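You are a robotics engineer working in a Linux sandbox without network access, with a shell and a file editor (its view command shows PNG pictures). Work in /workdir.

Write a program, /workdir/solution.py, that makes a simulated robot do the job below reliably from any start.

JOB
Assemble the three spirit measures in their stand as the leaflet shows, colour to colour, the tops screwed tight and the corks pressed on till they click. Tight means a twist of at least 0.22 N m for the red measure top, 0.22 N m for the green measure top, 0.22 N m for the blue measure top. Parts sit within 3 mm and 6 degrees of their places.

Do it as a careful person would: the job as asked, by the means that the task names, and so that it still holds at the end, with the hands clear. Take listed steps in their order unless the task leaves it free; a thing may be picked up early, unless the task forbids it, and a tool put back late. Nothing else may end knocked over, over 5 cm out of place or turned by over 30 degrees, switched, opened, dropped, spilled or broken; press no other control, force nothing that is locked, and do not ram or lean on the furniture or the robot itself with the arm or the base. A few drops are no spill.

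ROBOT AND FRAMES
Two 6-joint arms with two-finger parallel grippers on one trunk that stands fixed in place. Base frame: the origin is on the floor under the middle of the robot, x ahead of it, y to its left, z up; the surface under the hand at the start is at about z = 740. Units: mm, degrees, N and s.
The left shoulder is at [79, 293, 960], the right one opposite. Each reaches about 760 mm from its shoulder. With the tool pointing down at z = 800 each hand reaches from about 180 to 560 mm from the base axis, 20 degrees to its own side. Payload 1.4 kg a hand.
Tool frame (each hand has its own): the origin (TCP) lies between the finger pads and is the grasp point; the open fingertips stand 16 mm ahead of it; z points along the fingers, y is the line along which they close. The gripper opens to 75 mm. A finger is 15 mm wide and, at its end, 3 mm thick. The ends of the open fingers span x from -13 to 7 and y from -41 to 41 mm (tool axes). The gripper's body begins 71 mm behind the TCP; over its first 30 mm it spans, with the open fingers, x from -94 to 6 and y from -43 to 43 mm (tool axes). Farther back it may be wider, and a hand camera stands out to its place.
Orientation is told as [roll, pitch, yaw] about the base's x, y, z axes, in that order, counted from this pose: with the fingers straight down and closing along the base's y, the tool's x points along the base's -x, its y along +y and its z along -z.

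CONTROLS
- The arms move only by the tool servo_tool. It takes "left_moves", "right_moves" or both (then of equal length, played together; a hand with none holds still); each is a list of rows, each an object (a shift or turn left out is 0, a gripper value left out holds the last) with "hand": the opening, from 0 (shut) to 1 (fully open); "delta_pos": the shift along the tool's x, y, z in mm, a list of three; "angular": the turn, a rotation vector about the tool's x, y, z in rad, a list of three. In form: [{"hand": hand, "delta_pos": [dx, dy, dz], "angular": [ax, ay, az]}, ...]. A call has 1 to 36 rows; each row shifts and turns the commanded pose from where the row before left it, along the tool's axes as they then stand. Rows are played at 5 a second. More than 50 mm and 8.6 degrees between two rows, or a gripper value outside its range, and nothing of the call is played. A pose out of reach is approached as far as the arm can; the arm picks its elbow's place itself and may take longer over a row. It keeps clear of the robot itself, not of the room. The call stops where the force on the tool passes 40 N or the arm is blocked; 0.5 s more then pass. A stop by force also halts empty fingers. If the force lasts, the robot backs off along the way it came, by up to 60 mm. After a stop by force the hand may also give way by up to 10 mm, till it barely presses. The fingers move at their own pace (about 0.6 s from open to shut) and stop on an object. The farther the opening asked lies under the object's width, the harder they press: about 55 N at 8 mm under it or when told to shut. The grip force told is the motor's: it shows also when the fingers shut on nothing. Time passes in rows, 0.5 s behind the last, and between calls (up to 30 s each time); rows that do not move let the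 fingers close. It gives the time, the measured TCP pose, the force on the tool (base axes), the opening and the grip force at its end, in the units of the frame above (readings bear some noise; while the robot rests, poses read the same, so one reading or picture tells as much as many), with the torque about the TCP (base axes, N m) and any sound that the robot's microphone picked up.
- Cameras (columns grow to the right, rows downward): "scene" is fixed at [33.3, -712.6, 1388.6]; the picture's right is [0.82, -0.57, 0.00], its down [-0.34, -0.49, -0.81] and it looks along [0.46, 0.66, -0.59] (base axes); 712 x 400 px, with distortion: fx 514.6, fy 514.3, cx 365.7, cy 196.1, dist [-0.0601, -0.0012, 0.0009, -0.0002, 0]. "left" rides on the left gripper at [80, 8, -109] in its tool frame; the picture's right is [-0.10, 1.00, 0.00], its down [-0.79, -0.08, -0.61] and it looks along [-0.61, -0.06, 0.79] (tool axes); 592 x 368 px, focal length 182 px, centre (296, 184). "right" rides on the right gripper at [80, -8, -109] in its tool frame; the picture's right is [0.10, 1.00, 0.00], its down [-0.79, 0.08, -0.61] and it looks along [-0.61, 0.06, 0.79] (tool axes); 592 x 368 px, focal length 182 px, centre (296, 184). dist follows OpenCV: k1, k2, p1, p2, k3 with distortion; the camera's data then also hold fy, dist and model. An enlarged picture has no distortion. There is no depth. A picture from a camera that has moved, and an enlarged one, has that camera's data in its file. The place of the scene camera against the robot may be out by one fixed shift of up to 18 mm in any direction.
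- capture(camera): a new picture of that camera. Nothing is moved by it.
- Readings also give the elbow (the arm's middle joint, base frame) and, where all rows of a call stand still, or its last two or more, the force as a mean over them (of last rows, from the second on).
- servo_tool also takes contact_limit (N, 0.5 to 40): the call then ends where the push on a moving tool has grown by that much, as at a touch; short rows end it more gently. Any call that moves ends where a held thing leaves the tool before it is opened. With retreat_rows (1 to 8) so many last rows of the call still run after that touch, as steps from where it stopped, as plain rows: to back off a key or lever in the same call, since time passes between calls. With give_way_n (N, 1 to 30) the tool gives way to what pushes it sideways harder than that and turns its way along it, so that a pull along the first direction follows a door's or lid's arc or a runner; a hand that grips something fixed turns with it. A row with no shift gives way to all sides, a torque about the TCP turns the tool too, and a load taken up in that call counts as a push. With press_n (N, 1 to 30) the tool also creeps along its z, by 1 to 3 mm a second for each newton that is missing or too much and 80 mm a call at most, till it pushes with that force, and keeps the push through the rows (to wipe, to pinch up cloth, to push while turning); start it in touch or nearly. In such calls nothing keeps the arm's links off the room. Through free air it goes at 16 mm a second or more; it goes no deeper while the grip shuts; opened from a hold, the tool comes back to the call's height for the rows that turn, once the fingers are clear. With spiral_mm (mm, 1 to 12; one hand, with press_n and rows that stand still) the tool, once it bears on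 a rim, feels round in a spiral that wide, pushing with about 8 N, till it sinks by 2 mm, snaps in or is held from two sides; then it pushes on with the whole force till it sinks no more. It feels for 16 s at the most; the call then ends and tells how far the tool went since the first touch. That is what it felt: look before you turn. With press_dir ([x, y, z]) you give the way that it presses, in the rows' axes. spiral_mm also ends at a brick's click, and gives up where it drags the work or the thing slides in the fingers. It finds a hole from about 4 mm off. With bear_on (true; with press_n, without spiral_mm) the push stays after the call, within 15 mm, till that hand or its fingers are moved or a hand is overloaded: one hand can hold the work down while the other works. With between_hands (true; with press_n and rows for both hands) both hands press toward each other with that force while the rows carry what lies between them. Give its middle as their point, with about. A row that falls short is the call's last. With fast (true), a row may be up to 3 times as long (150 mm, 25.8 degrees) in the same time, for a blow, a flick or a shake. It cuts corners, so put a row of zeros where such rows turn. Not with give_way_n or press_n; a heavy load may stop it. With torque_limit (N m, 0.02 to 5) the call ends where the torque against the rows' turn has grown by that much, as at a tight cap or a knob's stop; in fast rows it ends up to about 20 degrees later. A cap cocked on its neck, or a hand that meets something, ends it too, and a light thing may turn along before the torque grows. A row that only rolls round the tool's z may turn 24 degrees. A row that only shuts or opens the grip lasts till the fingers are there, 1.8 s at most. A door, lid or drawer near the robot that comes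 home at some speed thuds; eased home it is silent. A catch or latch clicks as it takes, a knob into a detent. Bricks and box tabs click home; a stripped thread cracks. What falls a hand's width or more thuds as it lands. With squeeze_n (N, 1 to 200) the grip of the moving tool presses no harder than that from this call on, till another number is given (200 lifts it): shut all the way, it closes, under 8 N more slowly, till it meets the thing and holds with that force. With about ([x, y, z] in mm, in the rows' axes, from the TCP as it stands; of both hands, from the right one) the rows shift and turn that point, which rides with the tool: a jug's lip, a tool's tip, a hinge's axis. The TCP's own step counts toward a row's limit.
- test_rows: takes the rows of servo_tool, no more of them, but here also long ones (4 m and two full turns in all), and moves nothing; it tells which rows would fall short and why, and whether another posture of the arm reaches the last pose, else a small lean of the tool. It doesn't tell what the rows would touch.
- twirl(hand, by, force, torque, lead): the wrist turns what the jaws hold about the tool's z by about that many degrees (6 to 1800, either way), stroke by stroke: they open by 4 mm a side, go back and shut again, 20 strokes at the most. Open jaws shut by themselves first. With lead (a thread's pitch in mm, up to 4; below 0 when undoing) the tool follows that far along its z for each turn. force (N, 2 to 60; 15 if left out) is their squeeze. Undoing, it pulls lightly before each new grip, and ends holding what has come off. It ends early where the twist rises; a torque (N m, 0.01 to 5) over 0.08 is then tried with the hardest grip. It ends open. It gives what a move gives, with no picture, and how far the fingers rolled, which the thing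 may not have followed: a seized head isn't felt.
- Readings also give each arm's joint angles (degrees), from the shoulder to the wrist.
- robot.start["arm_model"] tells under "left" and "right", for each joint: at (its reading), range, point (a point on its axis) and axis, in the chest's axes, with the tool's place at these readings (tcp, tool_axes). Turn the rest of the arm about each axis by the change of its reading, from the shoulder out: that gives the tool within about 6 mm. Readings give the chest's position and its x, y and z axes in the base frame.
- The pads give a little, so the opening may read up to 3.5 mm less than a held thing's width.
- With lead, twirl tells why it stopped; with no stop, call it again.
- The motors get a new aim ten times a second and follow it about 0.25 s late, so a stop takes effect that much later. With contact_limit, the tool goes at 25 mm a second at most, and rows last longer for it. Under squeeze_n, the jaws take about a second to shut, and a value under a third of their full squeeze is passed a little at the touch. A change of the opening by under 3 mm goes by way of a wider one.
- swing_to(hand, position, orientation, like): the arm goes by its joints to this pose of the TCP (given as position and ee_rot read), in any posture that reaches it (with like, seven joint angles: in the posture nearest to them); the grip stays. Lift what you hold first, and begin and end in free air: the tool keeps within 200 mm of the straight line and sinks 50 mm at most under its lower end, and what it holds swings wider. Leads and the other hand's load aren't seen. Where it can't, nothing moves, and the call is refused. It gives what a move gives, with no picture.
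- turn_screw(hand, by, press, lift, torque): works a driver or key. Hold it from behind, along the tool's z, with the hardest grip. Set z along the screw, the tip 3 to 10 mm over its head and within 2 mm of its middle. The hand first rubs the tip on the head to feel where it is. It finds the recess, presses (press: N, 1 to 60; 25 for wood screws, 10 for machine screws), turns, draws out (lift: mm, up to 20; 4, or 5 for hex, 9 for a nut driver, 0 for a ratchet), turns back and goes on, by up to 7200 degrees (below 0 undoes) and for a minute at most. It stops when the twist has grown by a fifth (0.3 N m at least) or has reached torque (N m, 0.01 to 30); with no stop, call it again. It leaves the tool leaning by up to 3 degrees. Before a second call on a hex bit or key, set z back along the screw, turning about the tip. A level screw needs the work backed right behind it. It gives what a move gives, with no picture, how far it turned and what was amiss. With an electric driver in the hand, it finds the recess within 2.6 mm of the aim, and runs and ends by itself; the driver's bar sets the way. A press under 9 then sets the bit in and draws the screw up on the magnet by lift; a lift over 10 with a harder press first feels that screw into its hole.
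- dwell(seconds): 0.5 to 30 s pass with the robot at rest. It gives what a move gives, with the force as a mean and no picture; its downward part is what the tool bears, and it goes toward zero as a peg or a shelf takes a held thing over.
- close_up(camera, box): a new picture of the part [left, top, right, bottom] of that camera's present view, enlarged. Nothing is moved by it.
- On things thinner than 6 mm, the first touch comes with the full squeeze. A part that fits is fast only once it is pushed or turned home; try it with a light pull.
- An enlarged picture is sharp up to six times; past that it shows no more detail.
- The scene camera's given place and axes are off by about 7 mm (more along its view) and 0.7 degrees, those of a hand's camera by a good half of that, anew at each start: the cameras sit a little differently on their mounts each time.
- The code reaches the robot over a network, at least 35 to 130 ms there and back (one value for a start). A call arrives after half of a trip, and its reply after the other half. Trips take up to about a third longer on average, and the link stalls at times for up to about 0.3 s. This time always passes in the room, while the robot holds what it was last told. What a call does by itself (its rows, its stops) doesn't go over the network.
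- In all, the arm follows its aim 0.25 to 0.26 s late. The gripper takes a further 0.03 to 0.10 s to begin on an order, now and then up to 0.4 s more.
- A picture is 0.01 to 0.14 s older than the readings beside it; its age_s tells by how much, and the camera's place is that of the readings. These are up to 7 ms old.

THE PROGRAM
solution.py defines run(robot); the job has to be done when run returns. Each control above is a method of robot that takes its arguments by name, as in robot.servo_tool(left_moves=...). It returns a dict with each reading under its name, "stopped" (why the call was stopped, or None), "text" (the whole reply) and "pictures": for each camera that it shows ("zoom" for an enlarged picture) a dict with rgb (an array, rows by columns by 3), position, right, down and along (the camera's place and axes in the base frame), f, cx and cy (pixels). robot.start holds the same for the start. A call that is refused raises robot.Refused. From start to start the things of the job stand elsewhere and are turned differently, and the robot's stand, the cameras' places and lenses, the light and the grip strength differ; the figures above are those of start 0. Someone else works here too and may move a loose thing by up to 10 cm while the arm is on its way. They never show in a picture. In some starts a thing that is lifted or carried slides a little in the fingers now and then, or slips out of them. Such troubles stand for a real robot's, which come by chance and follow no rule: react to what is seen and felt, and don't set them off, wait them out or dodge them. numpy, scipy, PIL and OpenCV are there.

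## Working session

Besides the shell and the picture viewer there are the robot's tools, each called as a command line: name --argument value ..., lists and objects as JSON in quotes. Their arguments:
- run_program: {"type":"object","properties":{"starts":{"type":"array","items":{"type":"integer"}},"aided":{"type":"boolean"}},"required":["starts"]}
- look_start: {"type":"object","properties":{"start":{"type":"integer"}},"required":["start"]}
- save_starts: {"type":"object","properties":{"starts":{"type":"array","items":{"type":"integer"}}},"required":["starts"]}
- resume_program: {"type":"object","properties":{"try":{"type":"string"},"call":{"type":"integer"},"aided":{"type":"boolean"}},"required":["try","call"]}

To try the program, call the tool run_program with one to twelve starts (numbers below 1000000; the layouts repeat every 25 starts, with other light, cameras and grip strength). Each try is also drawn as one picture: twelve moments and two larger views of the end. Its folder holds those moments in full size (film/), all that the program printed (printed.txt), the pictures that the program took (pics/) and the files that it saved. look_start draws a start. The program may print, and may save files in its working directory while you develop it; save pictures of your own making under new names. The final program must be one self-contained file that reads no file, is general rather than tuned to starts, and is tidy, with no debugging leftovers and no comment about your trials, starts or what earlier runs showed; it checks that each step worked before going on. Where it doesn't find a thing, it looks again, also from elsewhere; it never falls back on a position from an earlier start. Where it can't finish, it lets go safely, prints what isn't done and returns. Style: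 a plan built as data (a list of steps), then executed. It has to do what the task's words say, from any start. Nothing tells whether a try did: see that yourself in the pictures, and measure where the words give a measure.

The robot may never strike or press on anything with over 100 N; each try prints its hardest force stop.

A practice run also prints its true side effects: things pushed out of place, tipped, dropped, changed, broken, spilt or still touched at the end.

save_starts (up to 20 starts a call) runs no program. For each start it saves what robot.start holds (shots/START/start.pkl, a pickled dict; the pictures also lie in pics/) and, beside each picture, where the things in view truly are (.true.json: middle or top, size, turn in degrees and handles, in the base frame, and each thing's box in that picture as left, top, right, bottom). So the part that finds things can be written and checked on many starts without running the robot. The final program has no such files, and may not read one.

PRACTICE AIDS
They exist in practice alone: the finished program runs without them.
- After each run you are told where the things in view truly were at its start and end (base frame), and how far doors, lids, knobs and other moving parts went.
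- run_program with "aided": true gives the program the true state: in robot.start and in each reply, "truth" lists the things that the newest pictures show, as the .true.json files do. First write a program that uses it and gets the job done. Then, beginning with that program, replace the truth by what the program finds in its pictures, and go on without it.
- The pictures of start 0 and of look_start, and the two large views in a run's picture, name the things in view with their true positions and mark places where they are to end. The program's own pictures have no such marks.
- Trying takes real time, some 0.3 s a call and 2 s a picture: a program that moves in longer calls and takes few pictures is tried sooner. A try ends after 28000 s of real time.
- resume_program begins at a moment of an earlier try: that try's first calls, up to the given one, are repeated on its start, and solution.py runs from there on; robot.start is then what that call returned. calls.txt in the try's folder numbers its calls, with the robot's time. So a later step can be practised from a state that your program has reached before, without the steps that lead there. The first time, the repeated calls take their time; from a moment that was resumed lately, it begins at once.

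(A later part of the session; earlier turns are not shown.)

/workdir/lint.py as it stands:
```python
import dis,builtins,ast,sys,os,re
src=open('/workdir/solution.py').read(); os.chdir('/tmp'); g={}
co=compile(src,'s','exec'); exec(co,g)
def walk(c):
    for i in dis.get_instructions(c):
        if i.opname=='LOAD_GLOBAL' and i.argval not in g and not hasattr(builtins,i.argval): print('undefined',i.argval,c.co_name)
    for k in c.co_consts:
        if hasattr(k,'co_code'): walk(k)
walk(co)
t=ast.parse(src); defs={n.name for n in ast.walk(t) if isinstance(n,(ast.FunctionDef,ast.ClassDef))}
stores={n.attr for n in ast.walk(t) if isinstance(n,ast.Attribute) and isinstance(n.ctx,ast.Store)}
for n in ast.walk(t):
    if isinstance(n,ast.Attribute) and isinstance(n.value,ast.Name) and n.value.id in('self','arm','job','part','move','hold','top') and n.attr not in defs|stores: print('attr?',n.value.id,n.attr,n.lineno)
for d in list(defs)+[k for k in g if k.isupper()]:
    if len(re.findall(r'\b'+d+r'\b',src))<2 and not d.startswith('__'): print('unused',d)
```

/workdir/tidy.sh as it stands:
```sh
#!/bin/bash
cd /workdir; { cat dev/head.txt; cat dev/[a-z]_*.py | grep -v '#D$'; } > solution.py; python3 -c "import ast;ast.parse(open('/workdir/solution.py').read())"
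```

```bash
cd /workdir; for s in 58 33 41; do echo "== $s"; grep -n "TROUBLE" runs/034_start$s/out.txt; sed -n '/FIT red cork/,$p' runs/034_start$s/out.txt | grep -v "^PICK\|  off\|gripped\|CHECKPOINT" | cut -c1-150 | if [ $s = 58 ]; then cat; else grep "TEST b[ae]\|TEST a\|HEARD\|SITS\|DIP\|align\|FIT\|TROUBLE"; fi; done
```

```text
== 58
56:TROUBLE the spool for the blue measure is not seen where it was set down 383.6
121:TROUBLE the green body could not be lined up 573.7
896:TROUBLE test after the press 2416.9
923:TROUBLE test before the press 2479.9
FIT red cork 2324.2
   see red cork sup 0.54 360 [ 0.16 -0.06 -0.13] [ 0.01  0.06 -0.  ]
   see red top sup 0.55 229 [0.11 0.3  0.67] [0.18 0.31 0.  ]
  align [4.54 1.09] gap 11.8 [0.27 0.08 0.45]
   see red cork sup 0.56 360 [-0.05  0.01  0.02] [ 0.01 -0.   -0.  ]
   see red top sup 0.54 190 [-0.14  0.79  0.26] [ 0.21  0.35 -0.  ]
  align [-0.21  0.39] gap 5.0 [-0.13 -0.1   1.26]
   see red cork sup 0.51 361 [ 0.01 -0.02 -0.01] [-0.07  0.04  0.01]
   see red top sup 0.52 157 [0.27 0.64 0.53] [0.26 0.03 0.  ]
  at [-0.44 -0.14 14.68] tilt 1.6 F [-2.3, 0.1, 0.2]
  DIP cork bias 0.0 over -5.3 IN
  press 3 lag [ 0.04  0.77  0.25  1.46  0.03 -0.04] F [-0.4, 0.3, 1.7] T [-0.01, -0.05, 0.03] gap 23.8 gf 26.9  
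  press 5 lag [ 0.02  1.36  0.71  2.4  -0.07 -0.03] F [1.2, -0.9, 2.3] T [-0.02, -0.02, 0.0] gap 23.8 gf 27.4  
HEARD snap 2352.6
  press 7 lag [ 0.01  1.93  1.11  3.22 -0.07 -0.03] F [0.0, -0.7, 3.8] T [0.05, -0.01, -0.02] gap 23.8 gf 27.4  {'heard': 'snap'}
   see red cork sup 0.52 386 [ 0.58 -0.08  0.  ] [-0.06 -0.22 -0.  ]
   see red top sup 0.63 158 [-0.39  0.68  0.  ] [0.16 0.39 0.  ]
  SITS red cork [ 0.09 -0.04  0.19] tilt 0.2
   see green cork sup 0.67 352 [-0.63  1.98 -1.32] [ 0.12  0.25 -0.01]
   see green cork sup 0.55 438 [-1.7  -1.19  0.12] [-0.09 -0.04  0.03]
   see green cork sup 0.49 461 [-0.15  0.18 -0.05] [ 0.04 -0.06 -0.02]
   see green cork sup 0.52 398 [ 0.13 -0.29  0.74] [-0.17  0.36  0.01]
FIT green cork 2386.7
   see green cork sup 0.52 398 [ 0.   -0.01 -0.05] [ 0.1   0.11 -0.  ]
   see green top sup 0.50 238 [ 0.28 -0.46  0.88] [ 0.11  0.36 -0.  ]
   TEST blind [544.03  71.25 746.34]
   see green glass sup 0.53 261 [ 0.5   0.61 -0.42] [-0.3  -0.1   0.01]
   TEST base [543.37  71.75 746.81]
  align [ 4.42 -1.25] gap 12.3 [-0.27 -0.3  -0.12]
   see green cork sup 0.54 398 [-0.01  0.01  0.  ] [ 0.02 -0.02 -0.  ]
   see green top sup 0.48 192 [ 0.3  -0.56  0.58] [ 0.02  0.26 -0.  ]
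   TEST blind [544.05  71.15 746.03]
   see green glass sup 0.54 275 [ 0.3   0.68 -0.61] [-0.32 -0.06  0.02]
   TEST base [543.15  71.8  746.62]
  align [ 0.29 -0.12] gap 3.8 [-0.74  0.26  2.62]
   see green cork sup 0.53 398 [ 0.    0.   -0.01] [ 0.   -0.01 -0.  ]
   see green top sup 0.45 175 [-0.01 -0.35  0.17] [ 0.01  0.2  -0.  ]
   TEST blind [543.74  71.36 745.63]
   see green glass sup 0.54 280 [ 0.18  0.89 -0.93] [-0.31 -0.22  0.  ]
   TEST base [543.15  72.02 746.3 ]
  at [ 0.    0.05 16.51] tilt 1.2 F [-2.6, 1.3, 0.9]
  DIP cork bias 0.0 over -3.5 IN
  press 3 lag [ 0.14  0.77  0.39  1.87 -0.09 -0.05] F [0.6, -1.2, 2.4] T [0.0, 0.01, -0.05] gap 24.2 gf 25.9  
  press 5 lag [ 0.04  1.48  0.83  3.05 -0.18 -0.06] F [0.0, -0.6, 2.6] T [-0.03, -0.08, 0.02] gap 24.2 gf 26.0  
HEARD snap 2415.9
  press 7 lag [ 0.06  2.14  1.3   3.98 -0.21 -0.06] F [1.9, -1.6, 6.2] T [0.04, -0.02, 0.02] gap 24.2 gf 25.5  {'heard': 'snap'}
TEST after press, clicked True
TROUBLE test after the press 2416.9
   see blue cork sup 0.83 363 [-2.79  2.78 -2.31] [ 0.08  0.59 -0.3 ]
   see blue cork sup 0.74 437 [-0.21  0.26 -0.23] [ 0.    0.1  -0.05]
   see blue cork sup 0.67 450 [-0.2   0.08 -0.25] [ 0.01 -0.01 -0.  ]
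   see blue cork sup 0.79 394 [-0.32 -0.16  0.09] [-0.48  0.03  0.  ]
FIT blue cork 2453.3
   see blue cork sup 0.68 395 [ 0.05  0.01 -0.05] [-0.14  0.03 -0.  ]
   see blue top sup 0.69 239 [ 0.69 -1.87  0.24] [-0.04  0.21 -0.  ]
  align [1.63 1.8 ] gap 19.6 [-0.33  0.58  0.14]
   see blue cork sup 0.74 395 [-0.01 -0.   -0.  ] [ 0.03  0.01 -0.  ]
   see blue top sup 0.68 187 [ 0.11 -0.55  0.26] [-0.03  0.2   0.  ]
  align [-0.64  1.21] gap 4.5 [-0.19 -0.16  1.26]
   see blue cork sup 0.75 395 [ 0.    0.01 -0.01] [ 0.01  0.01 -0.  ]
   see blue top sup 0.66 186 [ 0.02 -0.5   0.1 ] [0.   0.22 0.  ]
  align [-0.1   0.07] gap 4.7 [ 0.07  0.06 -0.89]
   see blue cork sup 0.71 395 [ 0.02  0.01 -0.01] [ 0.01 -0.01 -0.  ]
   see blue top sup 0.68 158 [ 0.01 -0.55  0.23] [ 0.02  0.19 -0.  ]
  at [-0.35 -0.31 14.45] tilt 1.1 F [-2.3, -1.0, 0.4]
  DIP cork bias 0.0 over -5.5 IN
TEST before press, clicked False
TROUBLE test before the press 2479.9
FIT blue cork 2483.5
   see blue cork sup 0.71 396 [-0.08  0.    0.01] [0.01 0.04 0.  ]
   see blue top sup 0.68 264 [-0.12 -1.26  0.29] [-0.23  0.37 -0.  ]
  align [1.83 1.27] gap 16.0 [-0.46  0.22 -0.25]
   see blue cork sup 0.71 395 [ 0.02 -0.02  0.01] [ 0.02 -0.15 -0.  ]
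   see blue top sup 0.65 203 [ 0.01 -1.    0.32] [-0.16  0.38 -0.  ]
  align [0.11 0.32] gap 3.6 [-0.24  0.37  0.1 ]
   see blue cork sup 0.70 395 [ 0.07  0.01 -0.03] [-0.02 -0.04  0.  ]
   see blue top sup 0.69 169 [ 0.14 -1.07  0.38] [-0.2   0.33  0.  ]
  at [-0.24 -0.47 13.85] tilt 0.5 F [-2.8, -1.4, 0.2]
  DIP cork bias 0.0 over -6.2 IN
  press 3 lag [-0.08  1.03 -0.03  1.75 -0.39  0.  ] F [-0.6, 0.3, 1.0] T [0.0, -0.05, 0.01] gap 24.2 gf 27.7  
  press 5 lag [-0.02  1.76  0.45  2.71 -0.6   0.09] F [0.0, 0.1, 2.6] T [-0.01, -0.04, -0.01] gap 24.2 gf 27.1  
HEARD snap 2501.0
  press 7 lag [-0.08  2.49  0.83  3.71 -0.89  0.08] F [2.0, 0.6, 3.9] T [-0.03, -0.08, -0.01] gap 24.2 gf 27.1  {'heard': 'snap'}
   see blue cork sup 0.76 388 [ 2.06  0.26 -0.28] [-0.02 -0.41  0.01]
   see blue top sup 0.72 166 [ 0.16 -1.82 -0.01] [-0.34  0.39 -0.  ]
  SITS blue cork [0.11 0.03 0.17] tilt 0.0
   see red body sup 0.39 132 [-0.95  0.52 -0.55] [ 0.34  0.17 -1.15]
   stand sup 0.65 [ 0.13 -0.5  -0.46] [-0.02  0.12 -0.04]
  SITS red body [ 0.31 -0.13 -0.24] tilt 0.3
   see red cork sup 0.56 309 [ 0.69 -0.53  0.13] [ 0.13  0.21 -0.  ]
   see red top sup 0.52 129 [ 0.4  -0.27  1.09] [-0.14  0.08  0.  ]
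  SITS red cork [-0.22  0.18  0.56] tilt 0.3
   see green body sup 0.36 148 [-1.42  0.33 -1.13] [ 0.37  0.28 -1.07]
   stand sup 0.65 [-0.75  0.4  -1.46] [ 0.08  0.33 -0.07]
  SITS green body [ 0.33 -0.3  -0.01] tilt 0.4
   see green cork sup 0.61 310 [ 1.49 -1.08  1.33] [ 0.02 -0.29 -0.  ]
   see green top sup 0.45 119 [ 0.42 -0.42  1.16] [ 0.08  0.21 -0.  ]
   TEST base [543.84  71.41 746.62]
  SITS green cork [-0.1   0.09  0.46] tilt 0.1
   see blue body sup 0.43 151 [-1.26  1.77 -0.7 ] [ 0.84  0.27 -2.25]
   stand sup 0.73 [-1.14  0.69 -1.25] [ 0.06 -0.01  0.19]
  SITS blue body [0.67 0.47 0.52] tilt 1.1
   see blue cork sup 0.81 272 [ 0.34 -0.35 -1.49] [0.12 0.2  0.  ]
   see blue top sup 0.59 126 [-0.18 -1.73  0.3 ] [-0.12  0.44 -0.  ]
  SITS blue cork [ 0.31  0.39 -0.34] tilt 0.4
END 2560.8 1610
== 33
294:TROUBLE the green glass is not seen where it was 710.7
896:TROUBLE test after the press 2169.9
923:TROUBLE test before the press 2230.7
FIT red cork 2082.5
  align [3.83 0.18] gap 11.0 [-0.09  0.27  0.44]
  align [-0.18  0.63] gap 3.5 [-0.13 -0.16  0.17]
  align [-0.39 -0.  ] gap 3.6 [-0.54 -0.04  0.78]
  DIP cork bias 0.0 over -6.1 IN
HEARD snap 2106.2
  SITS red cork [ 0.06 -0.06  0.2 ] tilt 0.1
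FIT green cork 2137.5
   TEST base [542.23  70.38 746.52]
  align [ 2.27 -0.64] gap 13.6 [-0.13 -0.03 -0.  ]
   TEST base [542.28  70.75 746.32]
  align [-0.19  0.53] gap 4.5 [ 0.15  0.31 -0.1 ]
   TEST base [542.06  70.85 746.39]
  DIP cork bias 0.0 over -6.5 IN
HEARD snap 2168.9
TEST after press, clicked True
TROUBLE test after the press 2169.9
FIT blue cork 2200.4
  align [1.03 1.53] gap 21.4 [-0.37  0.84  0.29]
  align [-0.55  1.27] gap 4.2 [-0.14 -0.05  1.49]
  align [0.1 0. ] gap 4.3 [ 0.2   0.23 -1.14]
  DIP cork bias 0.0 over -6.0 IN
TEST before press, clicked False
TROUBLE test before the press 2230.7
FIT blue cork 2234.2
  align [2.32 1.3 ] gap 16.2 [-0.2   0.32 -0.18]
  align [0.56 0.2 ] gap -4.1 [ 0.33 -0.76  0.33]
  DIP cork bias 0.0 over -4.4 IN
HEARD snap 2250.5
  SITS blue cork [ 0.01 -0.01  0.23] tilt 0.2
  SITS red body [1.05 0.32 0.4 ] tilt 0.5
  SITS red cork [-0.06  0.07  0.28] tilt 0.2
  SITS green body [-0.3  -0.55 -0.44] tilt 0.2
   TEST base [543.19  70.6  746.39]
  SITS green cork [-0.24  0.1   0.62] tilt 0.2
  SITS blue body [-0.62  0.56  0.71] tilt 0.6
  SITS blue cork [ 0.22  0.21 -0.06] tilt 0.3
== 41
846:TROUBLE test after the press 2025.1
875:TROUBLE test before the press 2084.6
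FIT red cork 1936.3
  align [5.24 1.3 ] gap 9.7 [-0.41 -0.6  -0.02]
  align [-0.4  -0.09] gap 3.6 [ 0.48  0.06 -0.4 ]
  DIP cork bias 0.0 over -6.8 IN
HEARD snap 1958.8
  SITS red cork [-0.06  0.04  0.25] tilt 0.2
FIT green cork 1990.3
   TEST base [556.34   0.12 746.51]
  align [3.58 1.53] gap 9.9 [ 0.32 -0.39 -0.06]
   TEST base [555.71   0.95 746.47]
  align [-0.28  0.86] gap 5.3 [ 0.01  0.07 -0.64]
   TEST base [555.46   0.79 746.34]
  align [-0.15 -0.12] gap 5.4 [-0.61 -0.14  0.11]
   TEST base [555.3    0.63 745.95]
  DIP cork bias 0.0 over -6.7 IN
HEARD snap 2023.9
TEST after press, clicked True
TROUBLE test after the press 2025.1
FIT blue cork 2061.0
  align [4.2  0.58] gap 11.4 [0.37 0.14 0.75]
  align [1.46 1.51] gap 0.3 [ 0.54 -0.65 -0.06]
  align [-0.31  0.13] gap 2.8 [-0.16 -0.24  0.59]
  DIP cork bias 0.0 over -5.2 IN
TEST before press, clicked False
TROUBLE test before the press 2084.6
FIT blue cork 2088.0
  align [ 1.53 -0.22] gap 14.9 [-0.46  0.23  0.04]
  align [ 0.16 -0.32] gap 4.2 [ 0.5  -0.46 -1.25]
  DIP cork bias 0.0 over -7.0 IN
HEARD snap 2110.1
  SITS blue cork [ 0.13 -0.02  0.16] tilt 0.0
  SITS red body [0.99 0.78 0.13] tilt 0.5
  SITS red cork [ 0.26 -0.24 -0.09] tilt 0.2
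  SITS green body [ 0.15 -0.09 -0.29] tilt 0.4
   TEST base [554.94   0.99 746.45]
  SITS green cork [ 0.29  0.38 -0.3 ] tilt 0.2
  SITS blue body [-0.54  0.16  0.08] tilt 1.1
  SITS blue cork [ 0.14  0.36 -0.21] tilt 0.2
```

View /workdir/runs/034_start58/film.png

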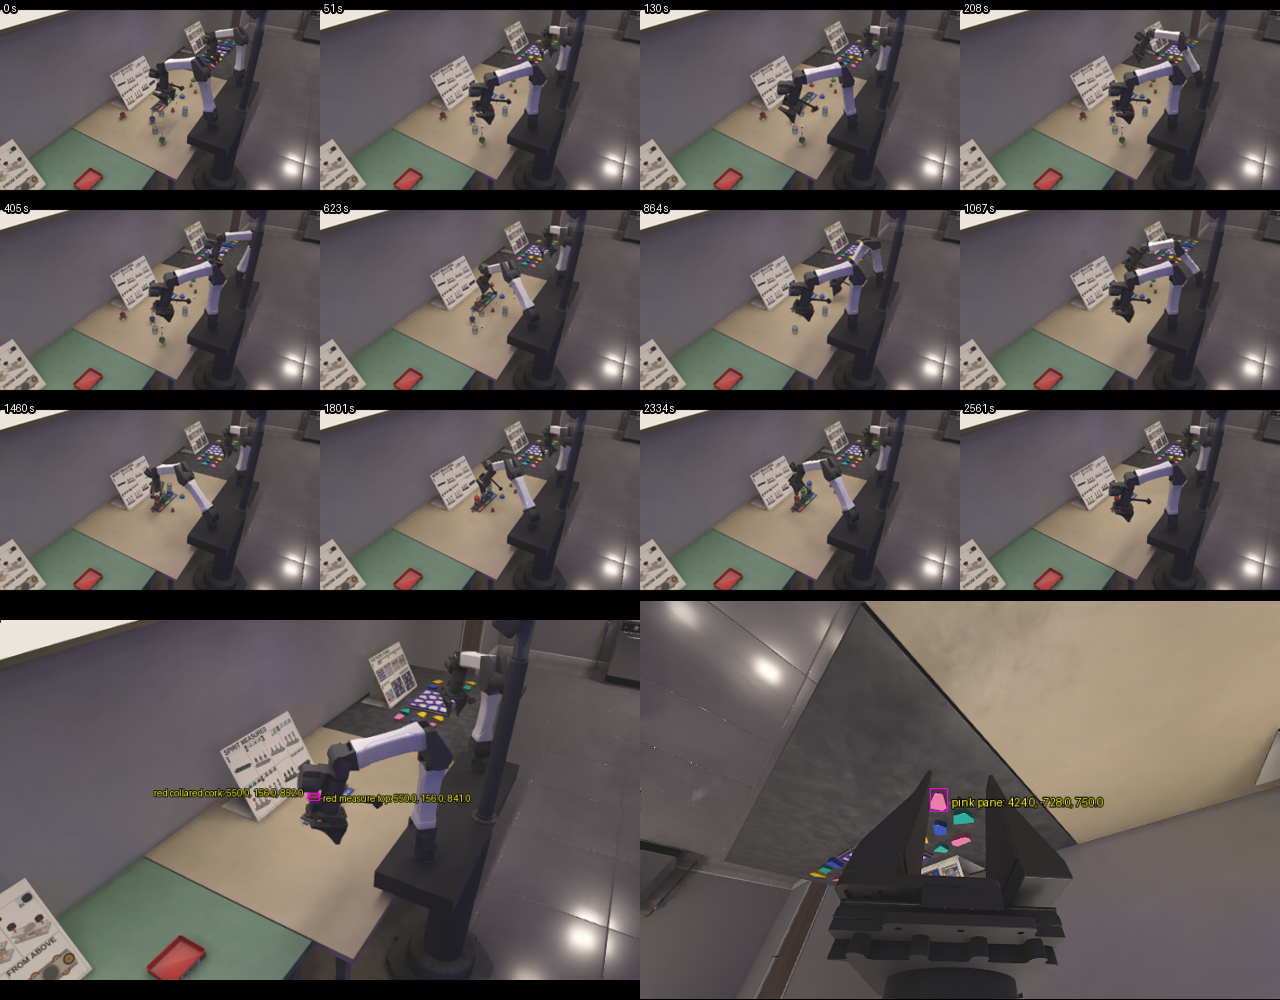

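```bash
cd /workdir; ./tidy.sh; python3 lint.py; cp solution.py old/final2.py; grep -n -i "start [0-9]\|trial\|debug\|LOG\|P(\|truth\|open(" solution.py | grep -v rotlog | head; sed -n '/^# -* *the room\|class Room/,$p' dev/e_room.py | grep -v '#D$' | head -120; grep -v '#D$' dev/h_plan.py
```

```text
94:    q5 = -np.arcsin(np.clip(across, -1, 1))
100:    bend = np.arccos(np.clip((d * d - UPPER ** 2 - fore ** 2) / (2 * UPPER * fore), -1, 1))
198:            t = np.stack([lo, hi, np.clip(-b / np.maximum(a, 1e-9), lo, hi)])
212:            half = np.arccos(np.clip((r0 + (r1 - r0) * (eye[2] - z0) / (z1 - z0)) / far, -1, 1))
218:        for (r, z), n in zip(self.rings, counts):
222:        for (a, b), n in zip(segments, counts[len(self.rings):]):
321:            sx, sy = (cv2.remap(g, at, None, cv2.INTER_CUBIC) for g in (gx, gy))
331:        k = (clear * mid ** 0.25 * np.exp(-0.5 * (steps[1:-1] / (0.7 * reach)) ** 2)).argmax(1)
363:        for (x, y), (c, s), band in zip(np.rint(u).astype(int), wanted, banded):
407:        if sum(map(len, gaps)) < 8:
# ---------------------------------------------------------------- the room: what is where, and ways through it
TABLE = 740.0
PLINTH = (Pose(t=[0, 0, 700]), np.array([160.0, 440.0, 195.0]))
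WORK_AREA = np.array([[170.0, -660.0], [860.0, 660.0]])


class Stuck(Exception):
    """A step could not be done this way."""


def bearing(side, point):
    """The heading from an arm's shoulder to a point, in degrees."""
    d = point - shoulder(side)
    return np.degrees(np.arctan2(d[..., 1], d[..., 0]))


def stacked(poses):
    return np.array([pose.R for pose in poses]), np.array([pose.t for pose in poses])


class Obstacles:
    """Upright cylinders (x, y, radius, top) and boxes (pose, half sizes) on the table."""

    def __init__(self, cylinders, boxes):
        self.cylinders, self.boxes = np.array(cylinders, float).reshape(-1, 4), list(boxes)

    def distance(self, points):
        x, y, z = np.moveaxis(points, -1, 0)
        nearest = np.full(x.shape, 1e3)
        for cx, cy, r, top in self.cylinders:
            out, above = np.hypot(x - cx, y - cy) - r, z - top
            nearest = np.minimum(nearest, np.where((out > 0) & (above > 0), np.hypot(out, above), np.maximum(out, above)))
        for pose, half in self.boxes:
            d = np.abs((points - pose.t) @ pose.R) - half
            nearest = np.minimum(nearest, np.linalg.norm(np.maximum(d, 0), axis=-1) + np.minimum(d.max(-1), 0))
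        return nearest

    def clearance(self, balls, R, t):
        """For each pose the least distance of the balls from the obstacles; bare points may go close to the table."""
        points = np.einsum('nij,kj->nki', R, balls[:, :3]) + t[:, None]
        over_table = points[..., 2] - TABLE + 20 * (balls[:, 3] <= 1) * (points[..., 2] > TABLE - 2)
        return (np.minimum(self.distance(points), over_table) - balls[:, 3]).min(1)


class Room:
    """The stand, the leaflet and the parts, as far as they have been seen."""

    def __init__(self):
        self.stand, self.labels, self.leaflet = None, COLOURS, None
        self.parts = {(kind, colour): Part(kind, colour) for kind in KINDS for colour in COLOURS}
        self.surveyed = False

    def pocket(self, colour):
        return self.stand * Pose(rot(2, np.pi / 2), [0, PITCH * (1 - self.labels.index(colour)), FLOOR])

    def measure(self, colour):
        return [self.parts[kind, colour] for kind in KINDS]

    def placed(self, without=()):
        return [part for part in self.parts.values() if part.place in ('table', 'stand') and part not in without]

    def leaflet_box(self):
        """The sheet and its prop; till it has been seen, all the room where it might stand."""
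        slope = Pose(rot(1, SHEET[2])) * Pose(t=[60, 0, SHEET[1] / 2])
        half = np.array([60, SHEET[0] if self.leaflet else 500, SHEET[1] / 2])
        return (self.leaflet or Pose(t=[660, 0, TABLE])) * slope, half

    def obstacles(self, without=(), finished=False):
        """What is in the way; with finished, as if the three measures were complete."""
        boxes, cylinders = [PLINTH], [(*shoulder(side)[:2], 58, 1010) for side in SIGN]
        if not self.surveyed:
            boxes.append((Pose(t=[600, 0, TABLE]), np.array([400.0, 900.0, 118.0])))
        boxes.append(self.leaflet_box())
        if self.stand:
            boxes.append((self.stand * Pose(t=[-8.4, 0, 0]), np.array([44, 162, FLOOR])))
            boxes.append((self.stand, np.array([21.75, PITCH + 34.8, RIM])))
        for part in self.placed(without):
            for r, z0, z1 in part.solids():
                ends = part.pose([[0, 0, z] for z in np.linspace(z0, z1, 1 + int((z1 - z0) * (1 - part.pose.axis[2] ** 2) / 8))])
                top = part.pose([[0, 0, z0], [0, 0, z1]])[:, 2].max() + r * np.hypot(*part.pose.axis[:2])
                cylinders += [(x, y, r, top) for x, y, _ in ends]
        for colour in COLOURS if finished else ():
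            x, y, z = self.pocket(colour).t + [0, 0, CUP + GLASS[colour] + DISC]
            cylinders += [(x, y, 22, z), (x, y, 14, z + 28)]
        return Obstacles(cylinders, boxes)

    def screens(self, without=()):
        """What hides things from a camera; a glass does, but for the things that are to be seen inside it."""
        inside = {part.colour for part in without if part.place != 'table'}
        opaque = [(part.shape, part.pose) for part in self.placed(without) if part.kind != 'glass' or part.colour not in inside]
        if self.leaflet:
            pose, half = self.leaflet_box()
            opaque.append((Shape(hulls=[box_planes(-half, half)]), pose))
        return opaque + ([(STAND, self.stand)] if self.stand else [])


def raised(arm, pose, level):
    """The pose lifted to a level, and drawn in or leaned as far as the arm's reach asks for."""
    pose = pose.nudged(UP * max(level - pose.t[2], 0))
    inward = unit((shoulder(arm.side) - pose.t) * [1, 1, 0])
    for k in range(14):
        for lean in (0, 1):
            option = pose.nudged(inward * 10 * k, np.cross(UP, inward) * np.radians(2.0 * k * lean))
            if arm.reaches(option.R, option.t):
                return option
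    return None


def route(arm, goal, obstacles):
    """A joint path from where the arm is to a pose, up and over whatever lies between; None if there is none."""
    start, balls = arm.tool(), arm.balls()
    ends = obstacles.clearance(balls, *stacked([start, goal]))
    best, best_margin = None, -4.0
    for level in [0, *np.arange(min(start.t[2], goal.t[2]) + 25, 1080, 25)]:
        a, b = raised(arm, start, level), raised(arm, goal, level)
        if a is None or b is None:
            continue
        qa, qb = arm.joints(a), arm.joints(b)
        n = int(max(np.linalg.norm(b.t - a.t) / 34, np.degrees(np.abs(qb - qa).max()) / 6)) + 1
        across = [qa + (qb - qa) * share for share in eased(n)]


# ---------------------------------------------------------------- choosing grips and places
HEADINGS = np.arange(0.0, 360.0, 7.5)
FITTING_LEANS = (16, 22, 28, 34, 40, 46)
STYLES = ('low', 'high', 'tip', 'girth')
CARRYING = ([(lean, 'low') for lean in (-30, -20, -10, 0, 10, 20, 30, 38, 46)] + [(lean, 'high') for lean in (46, 51, 56, 61)]
            + [(lean, 'tip') for lean in (52, 57, 62, 67)])
RIGHTING = [(lean, style) for lean in (40, 48, 56, 64, 72, 80, 88, 96) for style in ('low', 'high')]
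SLANTING = [(lean, 'tip', s * roll) for lean, roll in ((58, 15), (60, 24), (64, 24)) for s in (1, -1)]
ANY_WAY = [(s * lean, 'girth') for lean in range(40, 181, 14) for s in (1, -1)]
SAFE_TILT = {'body': 12, 'spool': 28, 'glass': 16, 'top': 40, 'cork': 28}      # from which a part falls back upright
HOVER = 14.0
GOOD_MERIT = 5.0


def turned(degrees):
    return Pose(rot(2, np.radians(degrees)))


class Hold:
    """The tool's pose in a part's frame, and the part's width between the fingers."""

    def __init__(self, pose, width):
        self.pose, self.width = pose, width

    def from_heading(self, index):
        return Hold(turned(HEADINGS[index]) * self.pose, self.width)


def hold_on(part, lean, style='low', roll=0.0):
    """A grip across the part, the fingers leaning from its axis.

    The higher styles reach farther; 'tip' uses the very fingertips, and 'girth' the part's widest place.
    """
    h, R = part.height, tool_rot(0, lean, roll)
    level, width = {'body': ((BOSS + 9, 7.7), (h - 24, 7.7), (h - 16, 7.7), (33, 41.8)),
                    'spool': ((7, 15), (10, 15), (12.5, 15), (3, 21)),
                    'glass': ((h - 22, 40), (h - 16, 40), (h - 12, 40), (h / 2, 40)),
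                    'top': ((3, 43), (DISC + 3, 16), (DISC + 7, 16), (7, 43)),
                    'cork': ((8.5, 25.5), (14, 24.6), (18.5, 24), (3, 31))}[part.kind][STYLES.index(style)]
    pad = PAD + [0, 0, 4.5 * (style == 'tip')]
    lowest_corner = 0 if style == 'girth' else (16 - pad[2]) * R[2, 2] - 7 * abs(R[2, 0])
    return Hold(Pose(R, UP * (level - lowest_corner) - R @ pad), width)


def slanting_pinch(part, lean, roll):
    """A hold with the hand rolled, which reaches farthest: one finger low at the part's side, the other on its upper rim."""
    below, level, above = {'spool': (10.5, 4.5, 7.5), 'glass': (20, part.height - 30, 20), 'top': (8, DISC + 4.5, 7),
                           'cork': (15.5, 4.5, 11.5)}[part.kind]
    R = tool_rot(0, lean, roll)
    gap = np.abs(R[1:, 1]) @ [below + above, part.height - level] + 7
    corner = R @ [7, -gap / 2 * np.sign(R[2, 1]), 16]
    return Hold(Pose(R, [2, -(below + 3.5) * np.sign(R[1, 0]), level] - corner), gap - 22)


def standing(part, hold):
    """How a part held like this is set on the table: upright, or tilted just enough for the hand to stay clear."""
    balls = hand_points('left', hold.width + 16)
    balls = balls[balls[:, 3] > 0]
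    back = np.cross(UP, hold.pose.axis)
    for tilt in range(0, SAFE_TILT[part.kind] + 1, 4):
        stance = part.resting(rotvec(np.radians(tilt) * back / max(np.linalg.norm(back), 1e-6)))
        if ((stance * hold.pose)(balls[:, :3])[:, 2] - balls[:, 3]).min() > 8:
            return stance
    return None


def seat(part):
    """Heights of the part's underside in its measure: at home, where it has to find its way in, and clear above."""
    h = GLASS[part.colour]
    tip = h + ROD_OVER
    return {'body': (0, RIM - FLOOR, RIM - FLOOR + HOVER), 'spool': (BOSS, tip, tip + HOVER),
            'glass': (CUP, BOSS, tip + HOVER), 'top': (CUP + h, tip, tip + 2 * HOVER),
            'cork': (CUP + h + DISC, CUP + h + 34, CUP + h + 34 + HOVER)}[part.kind]


def merit(arm, R, t, lift, balls, obstacles, least_slack=4.0):
    """How well the arm can stand at these tool poses and rise from them; below zero it cannot."""
    q, slack = ik(arm.side, t, R)
    score = 0.6 * np.minimum(np.minimum(slack - least_slack, ik(arm.side, t + UP * lift, R)[1] - 4), 26)
    good = np.flatnonzero(score > 0)
    for height in np.linspace(0, lift, int(lift / 30) + 2):
        clear = obstacles.clearance(balls, R[good], t[good] + UP * height)
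        score[good] = np.minimum(score[good], np.minimum(clear - 4, 10 + 0.3 * np.minimum(clear - 14, 18)))
        good = good[score[good] > 0]
    sight = PAD + np.outer([0.2, 0.35, 0.5, 0.65, 0.8], arm.mount.t - PAD)
    in_view = obstacles.distance(np.einsum('nij,kj->nki', R[good], sight) + t[good, None]).min(1)
    score[good] *= np.clip(0.6 + in_view / 50, 0.45, 1) * (1 - (q[good, 4] ** 2 + 0.5 * q[good, 5] ** 2) / 12)
    return score


def grip_merits(arm, pose, holds, lift, obstacles, least_slack=4.0):
    """The merit of each hold (rows) from each heading (columns) on a part at this pose."""
    turns = pose.R @ rot(2, np.radians(HEADINGS))
    return np.array([merit(arm, turns @ hold.pose.R, turns @ hold.pose.t + pose.t, lift,
                           hand_points(arm.side, hold.width + 22), obstacles, least_slack) for hold in holds])


def best_pair(taking, putting, turns):
    """The grip that serves best at both ends if the part is turned by so many headings: merit, row, column, turn."""
    both = np.array([[taking, np.roll(putting, -turn, 1)] for turn in turns])
    scores = np.where(both.min(1) > 0, 0.7 * both.min(1) + 0.3 * both.mean(1), -1)
    k, row, column = np.unravel_index(np.argmax(scores), scores.shape)
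    return scores[k, row, column], row, column, turns[k]


class Move:
    """What to do with a part ('pick', 'stage' or 'drag'), with which arm and hold, and where on the table it is to end."""

    def __init__(self, merit, action=None, part=None, arm=None, hold=None, target=None):
        self.merit, self.action, self.part, self.arm, self.hold, self.target = merit, action, part, arm, hold, target


class Planner:
    """Works out how a part gets to its measure: with one grip or, failing that, by way of a free spot."""

    def __init__(self, arms, room):
        self.arms, self.room = arms, room

    def home(self, part):
        return self.room.pocket(part.colour) * Pose(t=UP * seat(part)[0])

    def beneath(self, part, pose):
        """The part, and the measure that it is in or on at this pose."""
        own = [other for colour in COLOURS if np.linalg.norm((self.room.pocket(colour).t - pose.t)[:2]) < 12
               for other in self.room.measure(colour) if other.place == 'stand']
        return [part] + own

    def rise(self, part, pose):
        """How far the hand must rise from its grip to be clear above the part, and the part above its measure."""
        over_part = pose(part.block())[:, 2].max() - pose(hold_on(part, 0).pose(PAD))[2] + 22
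        pocket = self.room.pocket(part.colour).t
        over_measure = pocket[2] + seat(part)[2] - pose.t[2] if np.linalg.norm((pocket - pose.t)[:2]) < 40 else 0
        return max(over_part, over_measure, 40.0)

    def merits(self, arm, part, pose, holds, without=(), finished=False):
        """The merits of holds on a part; one that is seen at about the table's height is taken to rest on it."""
        above = part.lowest(pose) - TABLE
        pose = pose.nudged(-UP * above * (above < 4))
        obstacles = self.room.obstacles([*self.beneath(part, pose), *without], finished)
        merits = grip_merits(arm, pose, holds, self.rise(part, pose), obstacles)
        for tried in part.failed:
            if np.linalg.norm((tried.t - pose(holds[0].pose.t))[:2]) < 40:
                R = np.array([pose.R @ rot(2, np.radians(HEADINGS)) @ hold.pose.R for hold in holds])
                apart = np.degrees(np.arccos(np.clip(((R * tried.R).sum((2, 3)) - 1) / 2, -1, 1)))
                merits *= np.clip(0.4 + apart / 50, 0.4, 1)
        return merits

    def taking(self, part, pose, ways, **options):
        """For each arm: the arm, those of these holds with which the part can be stood down again, and their merits."""
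        holds = [hold for hold in (hold_on(part, *way) for way in ways) if standing(part, hold)]
        return [(arm, holds, self.merits(arm, part, pose, holds, **options)) for arm in self.arms.values()]

    def fitting_merits(self, arm, part, holds):
        """The merits at the part's seat; the camera sees best from the stand's front, and not too flatly."""
        home = self.home(part)
        backs = np.array([home.R @ rot(2, np.radians(HEADINGS)) @ hold.pose.R[:, 0] for hold in holds])
        facing = -unit(backs[..., :2]) @ self.room.stand.R[:2, 0]
        leans = np.degrees(np.arccos([-hold.pose.axis[2] for hold in holds]))[:, None]
        return self.merits(arm, part, home, holds) * np.clip(0.45 + 0.75 * facing, 0.3, 1) * np.minimum(1.34 - 0.012 * leans, 1)

    def fitting_turns(self, part):
        return range(0, len(HEADINGS), len(HEADINGS) // 2 if part.kind == 'body' else 1)

    def fitting_pose(self, arm):
        """The best pose of the tool with the part that it holds at home; None if there is none."""
        part, hold = arm.held, Hold(arm.grasp.inv(), arm.width)
        merits = self.fitting_merits(arm, part, [hold])[0]
        best = max(self.fitting_turns(part), key=lambda turn: merits[turn])
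        good = merits[best] > 0 and -hold.pose.axis[2] > np.cos(np.radians(58))
        return self.home(part) * turned(HEADINGS[best]) * hold.pose if good else None

    def direct(self, part):
        holds, best = [hold_on(part, lean) for lean in FITTING_LEANS], Move(-1)
        for arm in self.arms.values():
            score, row, column, _ = best_pair(self.merits(arm, part, part.pose, holds), self.fitting_merits(arm, part, holds),
                                              self.fitting_turns(part))
            if score > best.merit:
                best = Move(score, 'pick', part, arm, holds[row].from_heading(column))
        return best

    def free_spots(self, part, arms, count=6):
        """Places on the table, well clear of all else, that lie handy for these arms."""
        spots = np.array([(x, y, TABLE) for x in range(280, 500, 20) for y in range(-460, 461, 20)], float)
        free = self.room.obstacles([part]).distance(spots + 2 * UP) - part.radius
        costs = sum(np.abs(np.linalg.norm((spots - shoulder(arm.side))[:, :2], axis=1) - 400) for arm in arms) / len(arms)
        costs = costs - 3 * np.minimum(free, 80) + 1e3 * (free < 30)
        chosen = []
        for i in np.argsort(costs):
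            if costs[i] < 500 and len(chosen) < count and all(np.linalg.norm(spots[i] - spot) > 50 for spot in chosen):
                chosen.append(spots[i])
        return chosen

    def staged(self, part, options):
        """The best move to a free spot from which the part can go to its measure; options: (arm, holds, merits)."""
        holds, best = [hold_on(part, lean) for lean in FITTING_LEANS], Move(-1)
        fitting = {arm: self.fitting_merits(arm, part, holds) for arm in self.arms.values()}
        fitter = max(fitting, key=lambda arm: np.sort(fitting[arm], None)[-12:].sum())
        for arm, carrying, taking in options:
            rows = np.flatnonzero(taking.max(1) > max(best.merit, 0))
            carrying, taking = [carrying[row] for row in rows], taking[rows]
            stances = [standing(part, hold) for hold in carrying]
            for spot in self.free_spots(part, [arm, fitter]) if carrying and all(stances) else ():
                put_holds = [Hold(stance * hold.pose, hold.width) for stance, hold in zip(stances, carrying)]
                putting = self.merits(arm, part, Pose(t=spot), put_holds)
                retaking = self.merits(fitter, part, Pose(t=spot), holds)
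                for turn in range(len(HEADINGS)):
                    first, row, column, _ = best_pair(taking, putting, [turn])
                    if first > best.merit:
                        second = best_pair(np.roll(retaking, -turn, 1), fitting[fitter], self.fitting_turns(part))[0]
                        score = min(first, second) * (0.9 + 0.1 * max(first, second) / 16)
                        if score > best.merit:
                            heading = turned(HEADINGS[column])
                            target = Pose(t=spot) * turned(HEADINGS[turn]) * heading * stances[row] * heading.inv()
                            best = Move(score, 'stage', part, arm, carrying[row].from_heading(column), target)
        return best

    def laid_down(self, arm):
        """The best move that lays the held part on its side so that it can be stood up with the next grip."""
        part, best = arm.held, Move(-1)
        tilt, turn = np.radians(FALLEN[part.kind][0])
        for spot, heading in itertools.product(self.free_spots(part, [arm], 3), range(0, 360, 30)):
            options = [part.resting(tool_rot(heading, lean) @ arm.grasp.R).nudged(spot) for lean in range(-30, 51, 10)]
            for pose in sorted(options, key=lambda pose: abs(np.arccos(pose.axis[2]) - tilt))[:4]:
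                put = self.merits(arm, part, pose, [Hold(arm.grasp.inv(), arm.width)])[0, 0]
                if put > max(best.merit, 0) and abs(np.arccos(pose.axis[2]) - tilt) < 0.75:
                    R = rot(2, np.arctan2(pose.axis[1], pose.axis[0])) @ rot(1, tilt) @ rot(2, turn)
                    again = max(merits.max() for _, _, merits in self.taking(part, part.resting(R).nudged(spot), RIGHTING))
                    best = max(best, Move(min(put, again), 'stage', part, arm, None, pose), key=lambda move: move.merit)
                    break
        return best

    def putting_down(self, arm):
        """The pose in which the held part is best left on the table."""
        part, hold = arm.held, Hold(arm.grasp.inv(), arm.width)
        move = self.staged(part, [(arm, [hold], 20.0 * (HEADINGS == 0)[None])])
        move = move if move.merit > 0 else self.laid_down(arm)
        if move.merit <= 0:
            raise Stuck(f'there is no place to set the {part} down')
        return move.target

    def taking_merit(self, part, **options):
        ways = CARRYING if part.pose.axis[2] > 0.9 else RIGHTING
        return max(merits.max() for _, _, merits in self.taking(part, part.pose, ways, **options))

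    def dragged(self, part):
        """The best move that slides a far part nearer; the less the hand is rolled, the better it holds."""
        arm = min(self.arms.values(), key=lambda arm: np.linalg.norm(shoulder(arm.side) - part.pose.t))
        inward, others = unit((shoulder(arm.side) - part.pose.t) * [1, 1, 0]), self.room.obstacles([part])
        way = max([d for d in (20, 35, 50) if others.distance(part.pose.t + d * inward + 2 * UP) > part.radius + 8], default=0)
        target, best = part.pose.nudged(way * inward), Move(-1)
        for roll in (30, 35, 40, 44, 48, 52) if way else ():
            holds = [slanting_pinch(part, lean, s * roll) for lean in range(52, 74, 2) for s in (1, -1)]
            merits = np.minimum(self.merits(arm, part, part.pose, holds), self.merits(arm, part, target, holds))
            row, column = np.unravel_index(np.argmax(merits), merits.shape)
            if merits[row, column] > best.merit and best.merit < 0.8:
                best = Move(merits[row, column], 'drag', part, arm, holds[row].from_heading(column), target)
        return best

    def to_free_spot(self, part):
        """The best way to a free spot. A far part is dragged or taken slantwise; a fallen one is stood up or turned."""
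        if part.pose.axis[2] > 0.9:
            best = self.staged(part, self.taking(part, part.pose, CARRYING))
            far = min(np.linalg.norm((part.pose.t - shoulder(side))[:2]) for side in self.arms) > 690
            if far and best.merit < 2 and part.kind in ('body', 'cork'):
                best = max(best, self.staged(part, self.taking(part, part.pose, SLANTING)), key=lambda move: move.merit)
            if far and part.kind != 'body' and best.merit < (0.1 if part.kind == 'cork' else 2):
                best = max(best, self.dragged(part), key=lambda move: move.merit)
            return best
        best, holds = self.staged(part, self.taking(part, part.pose, RIGHTING)), [hold_on(part, *way) for way in ANY_WAY]
        for arm in self.arms.values() if best.merit < 2.5 else ():
            merits = 0.4 * self.merits(arm, part, part.pose, holds)
            row, column = np.unravel_index(np.argmax(merits), merits.shape)
            if merits[row, column] > best.merit * (1 + 9 * part.staged):
                best = Move(merits[row, column], 'stage', part, arm, holds[row].from_heading(column))
        return best

    def next_move(self, part, staged=False):
        """What to take next for this part's sake: the part itself, or a neighbour that is in the way."""
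        best = Move(-1) if staged or part.pose.axis[2] < 0.9 else self.direct(part)
        if best.merit < (0.5 if part.staged else GOOD_MERIT):
            move = self.to_free_spot(part)
            best = move if move.merit > best.merit + 2 * (best.merit > 0.5) else best
        others = [other for other in self.room.placed([part]) if other.place == 'table'] if best.merit < 1 else []
        for other in sorted(others, key=lambda other: np.linalg.norm(other.pose.t - part.pose.t))[:5]:
            if self.taking_merit(part, without=[other]) > max(best.merit, 0) + 1.5:
                move = self.to_free_spot(other)
                if move.merit > 0:
                    return move
        return best

    def screwing(self, top):
        """The arm, hold and two headings for the longest easy stroke on a top."""
        holds, best = [hold_on(top, lean) for lean in (22, 26, 30, 35, 40, 45, 50)], (0,)
        obstacles = self.room.obstacles(self.beneath(top, top.pose))
        for arm in self.arms.values():
            merits = grip_merits(arm, Pose(t=top.pose.t), holds, 40, obstacles, 22)
            merits *= np.array([1, 1, 1, 0.94, 0.86, 0.76, 0.64])[:, None]
            for steps in (5, 7, 9, 11):
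                least = np.min([np.roll(merits, -k, 1) for k in range(steps + 1)], 0)
                row, column = np.unravel_index(np.argmax(least), least.shape)
                if least[row, column] * steps > best[0]:
                    best = least[row, column] * steps, arm, holds[row], HEADINGS[column] + 7.5 * steps, HEADINGS[column]
        if not best[0]:
            raise Stuck(f'there is no room to turn the {top}')
        return best[1:]
```

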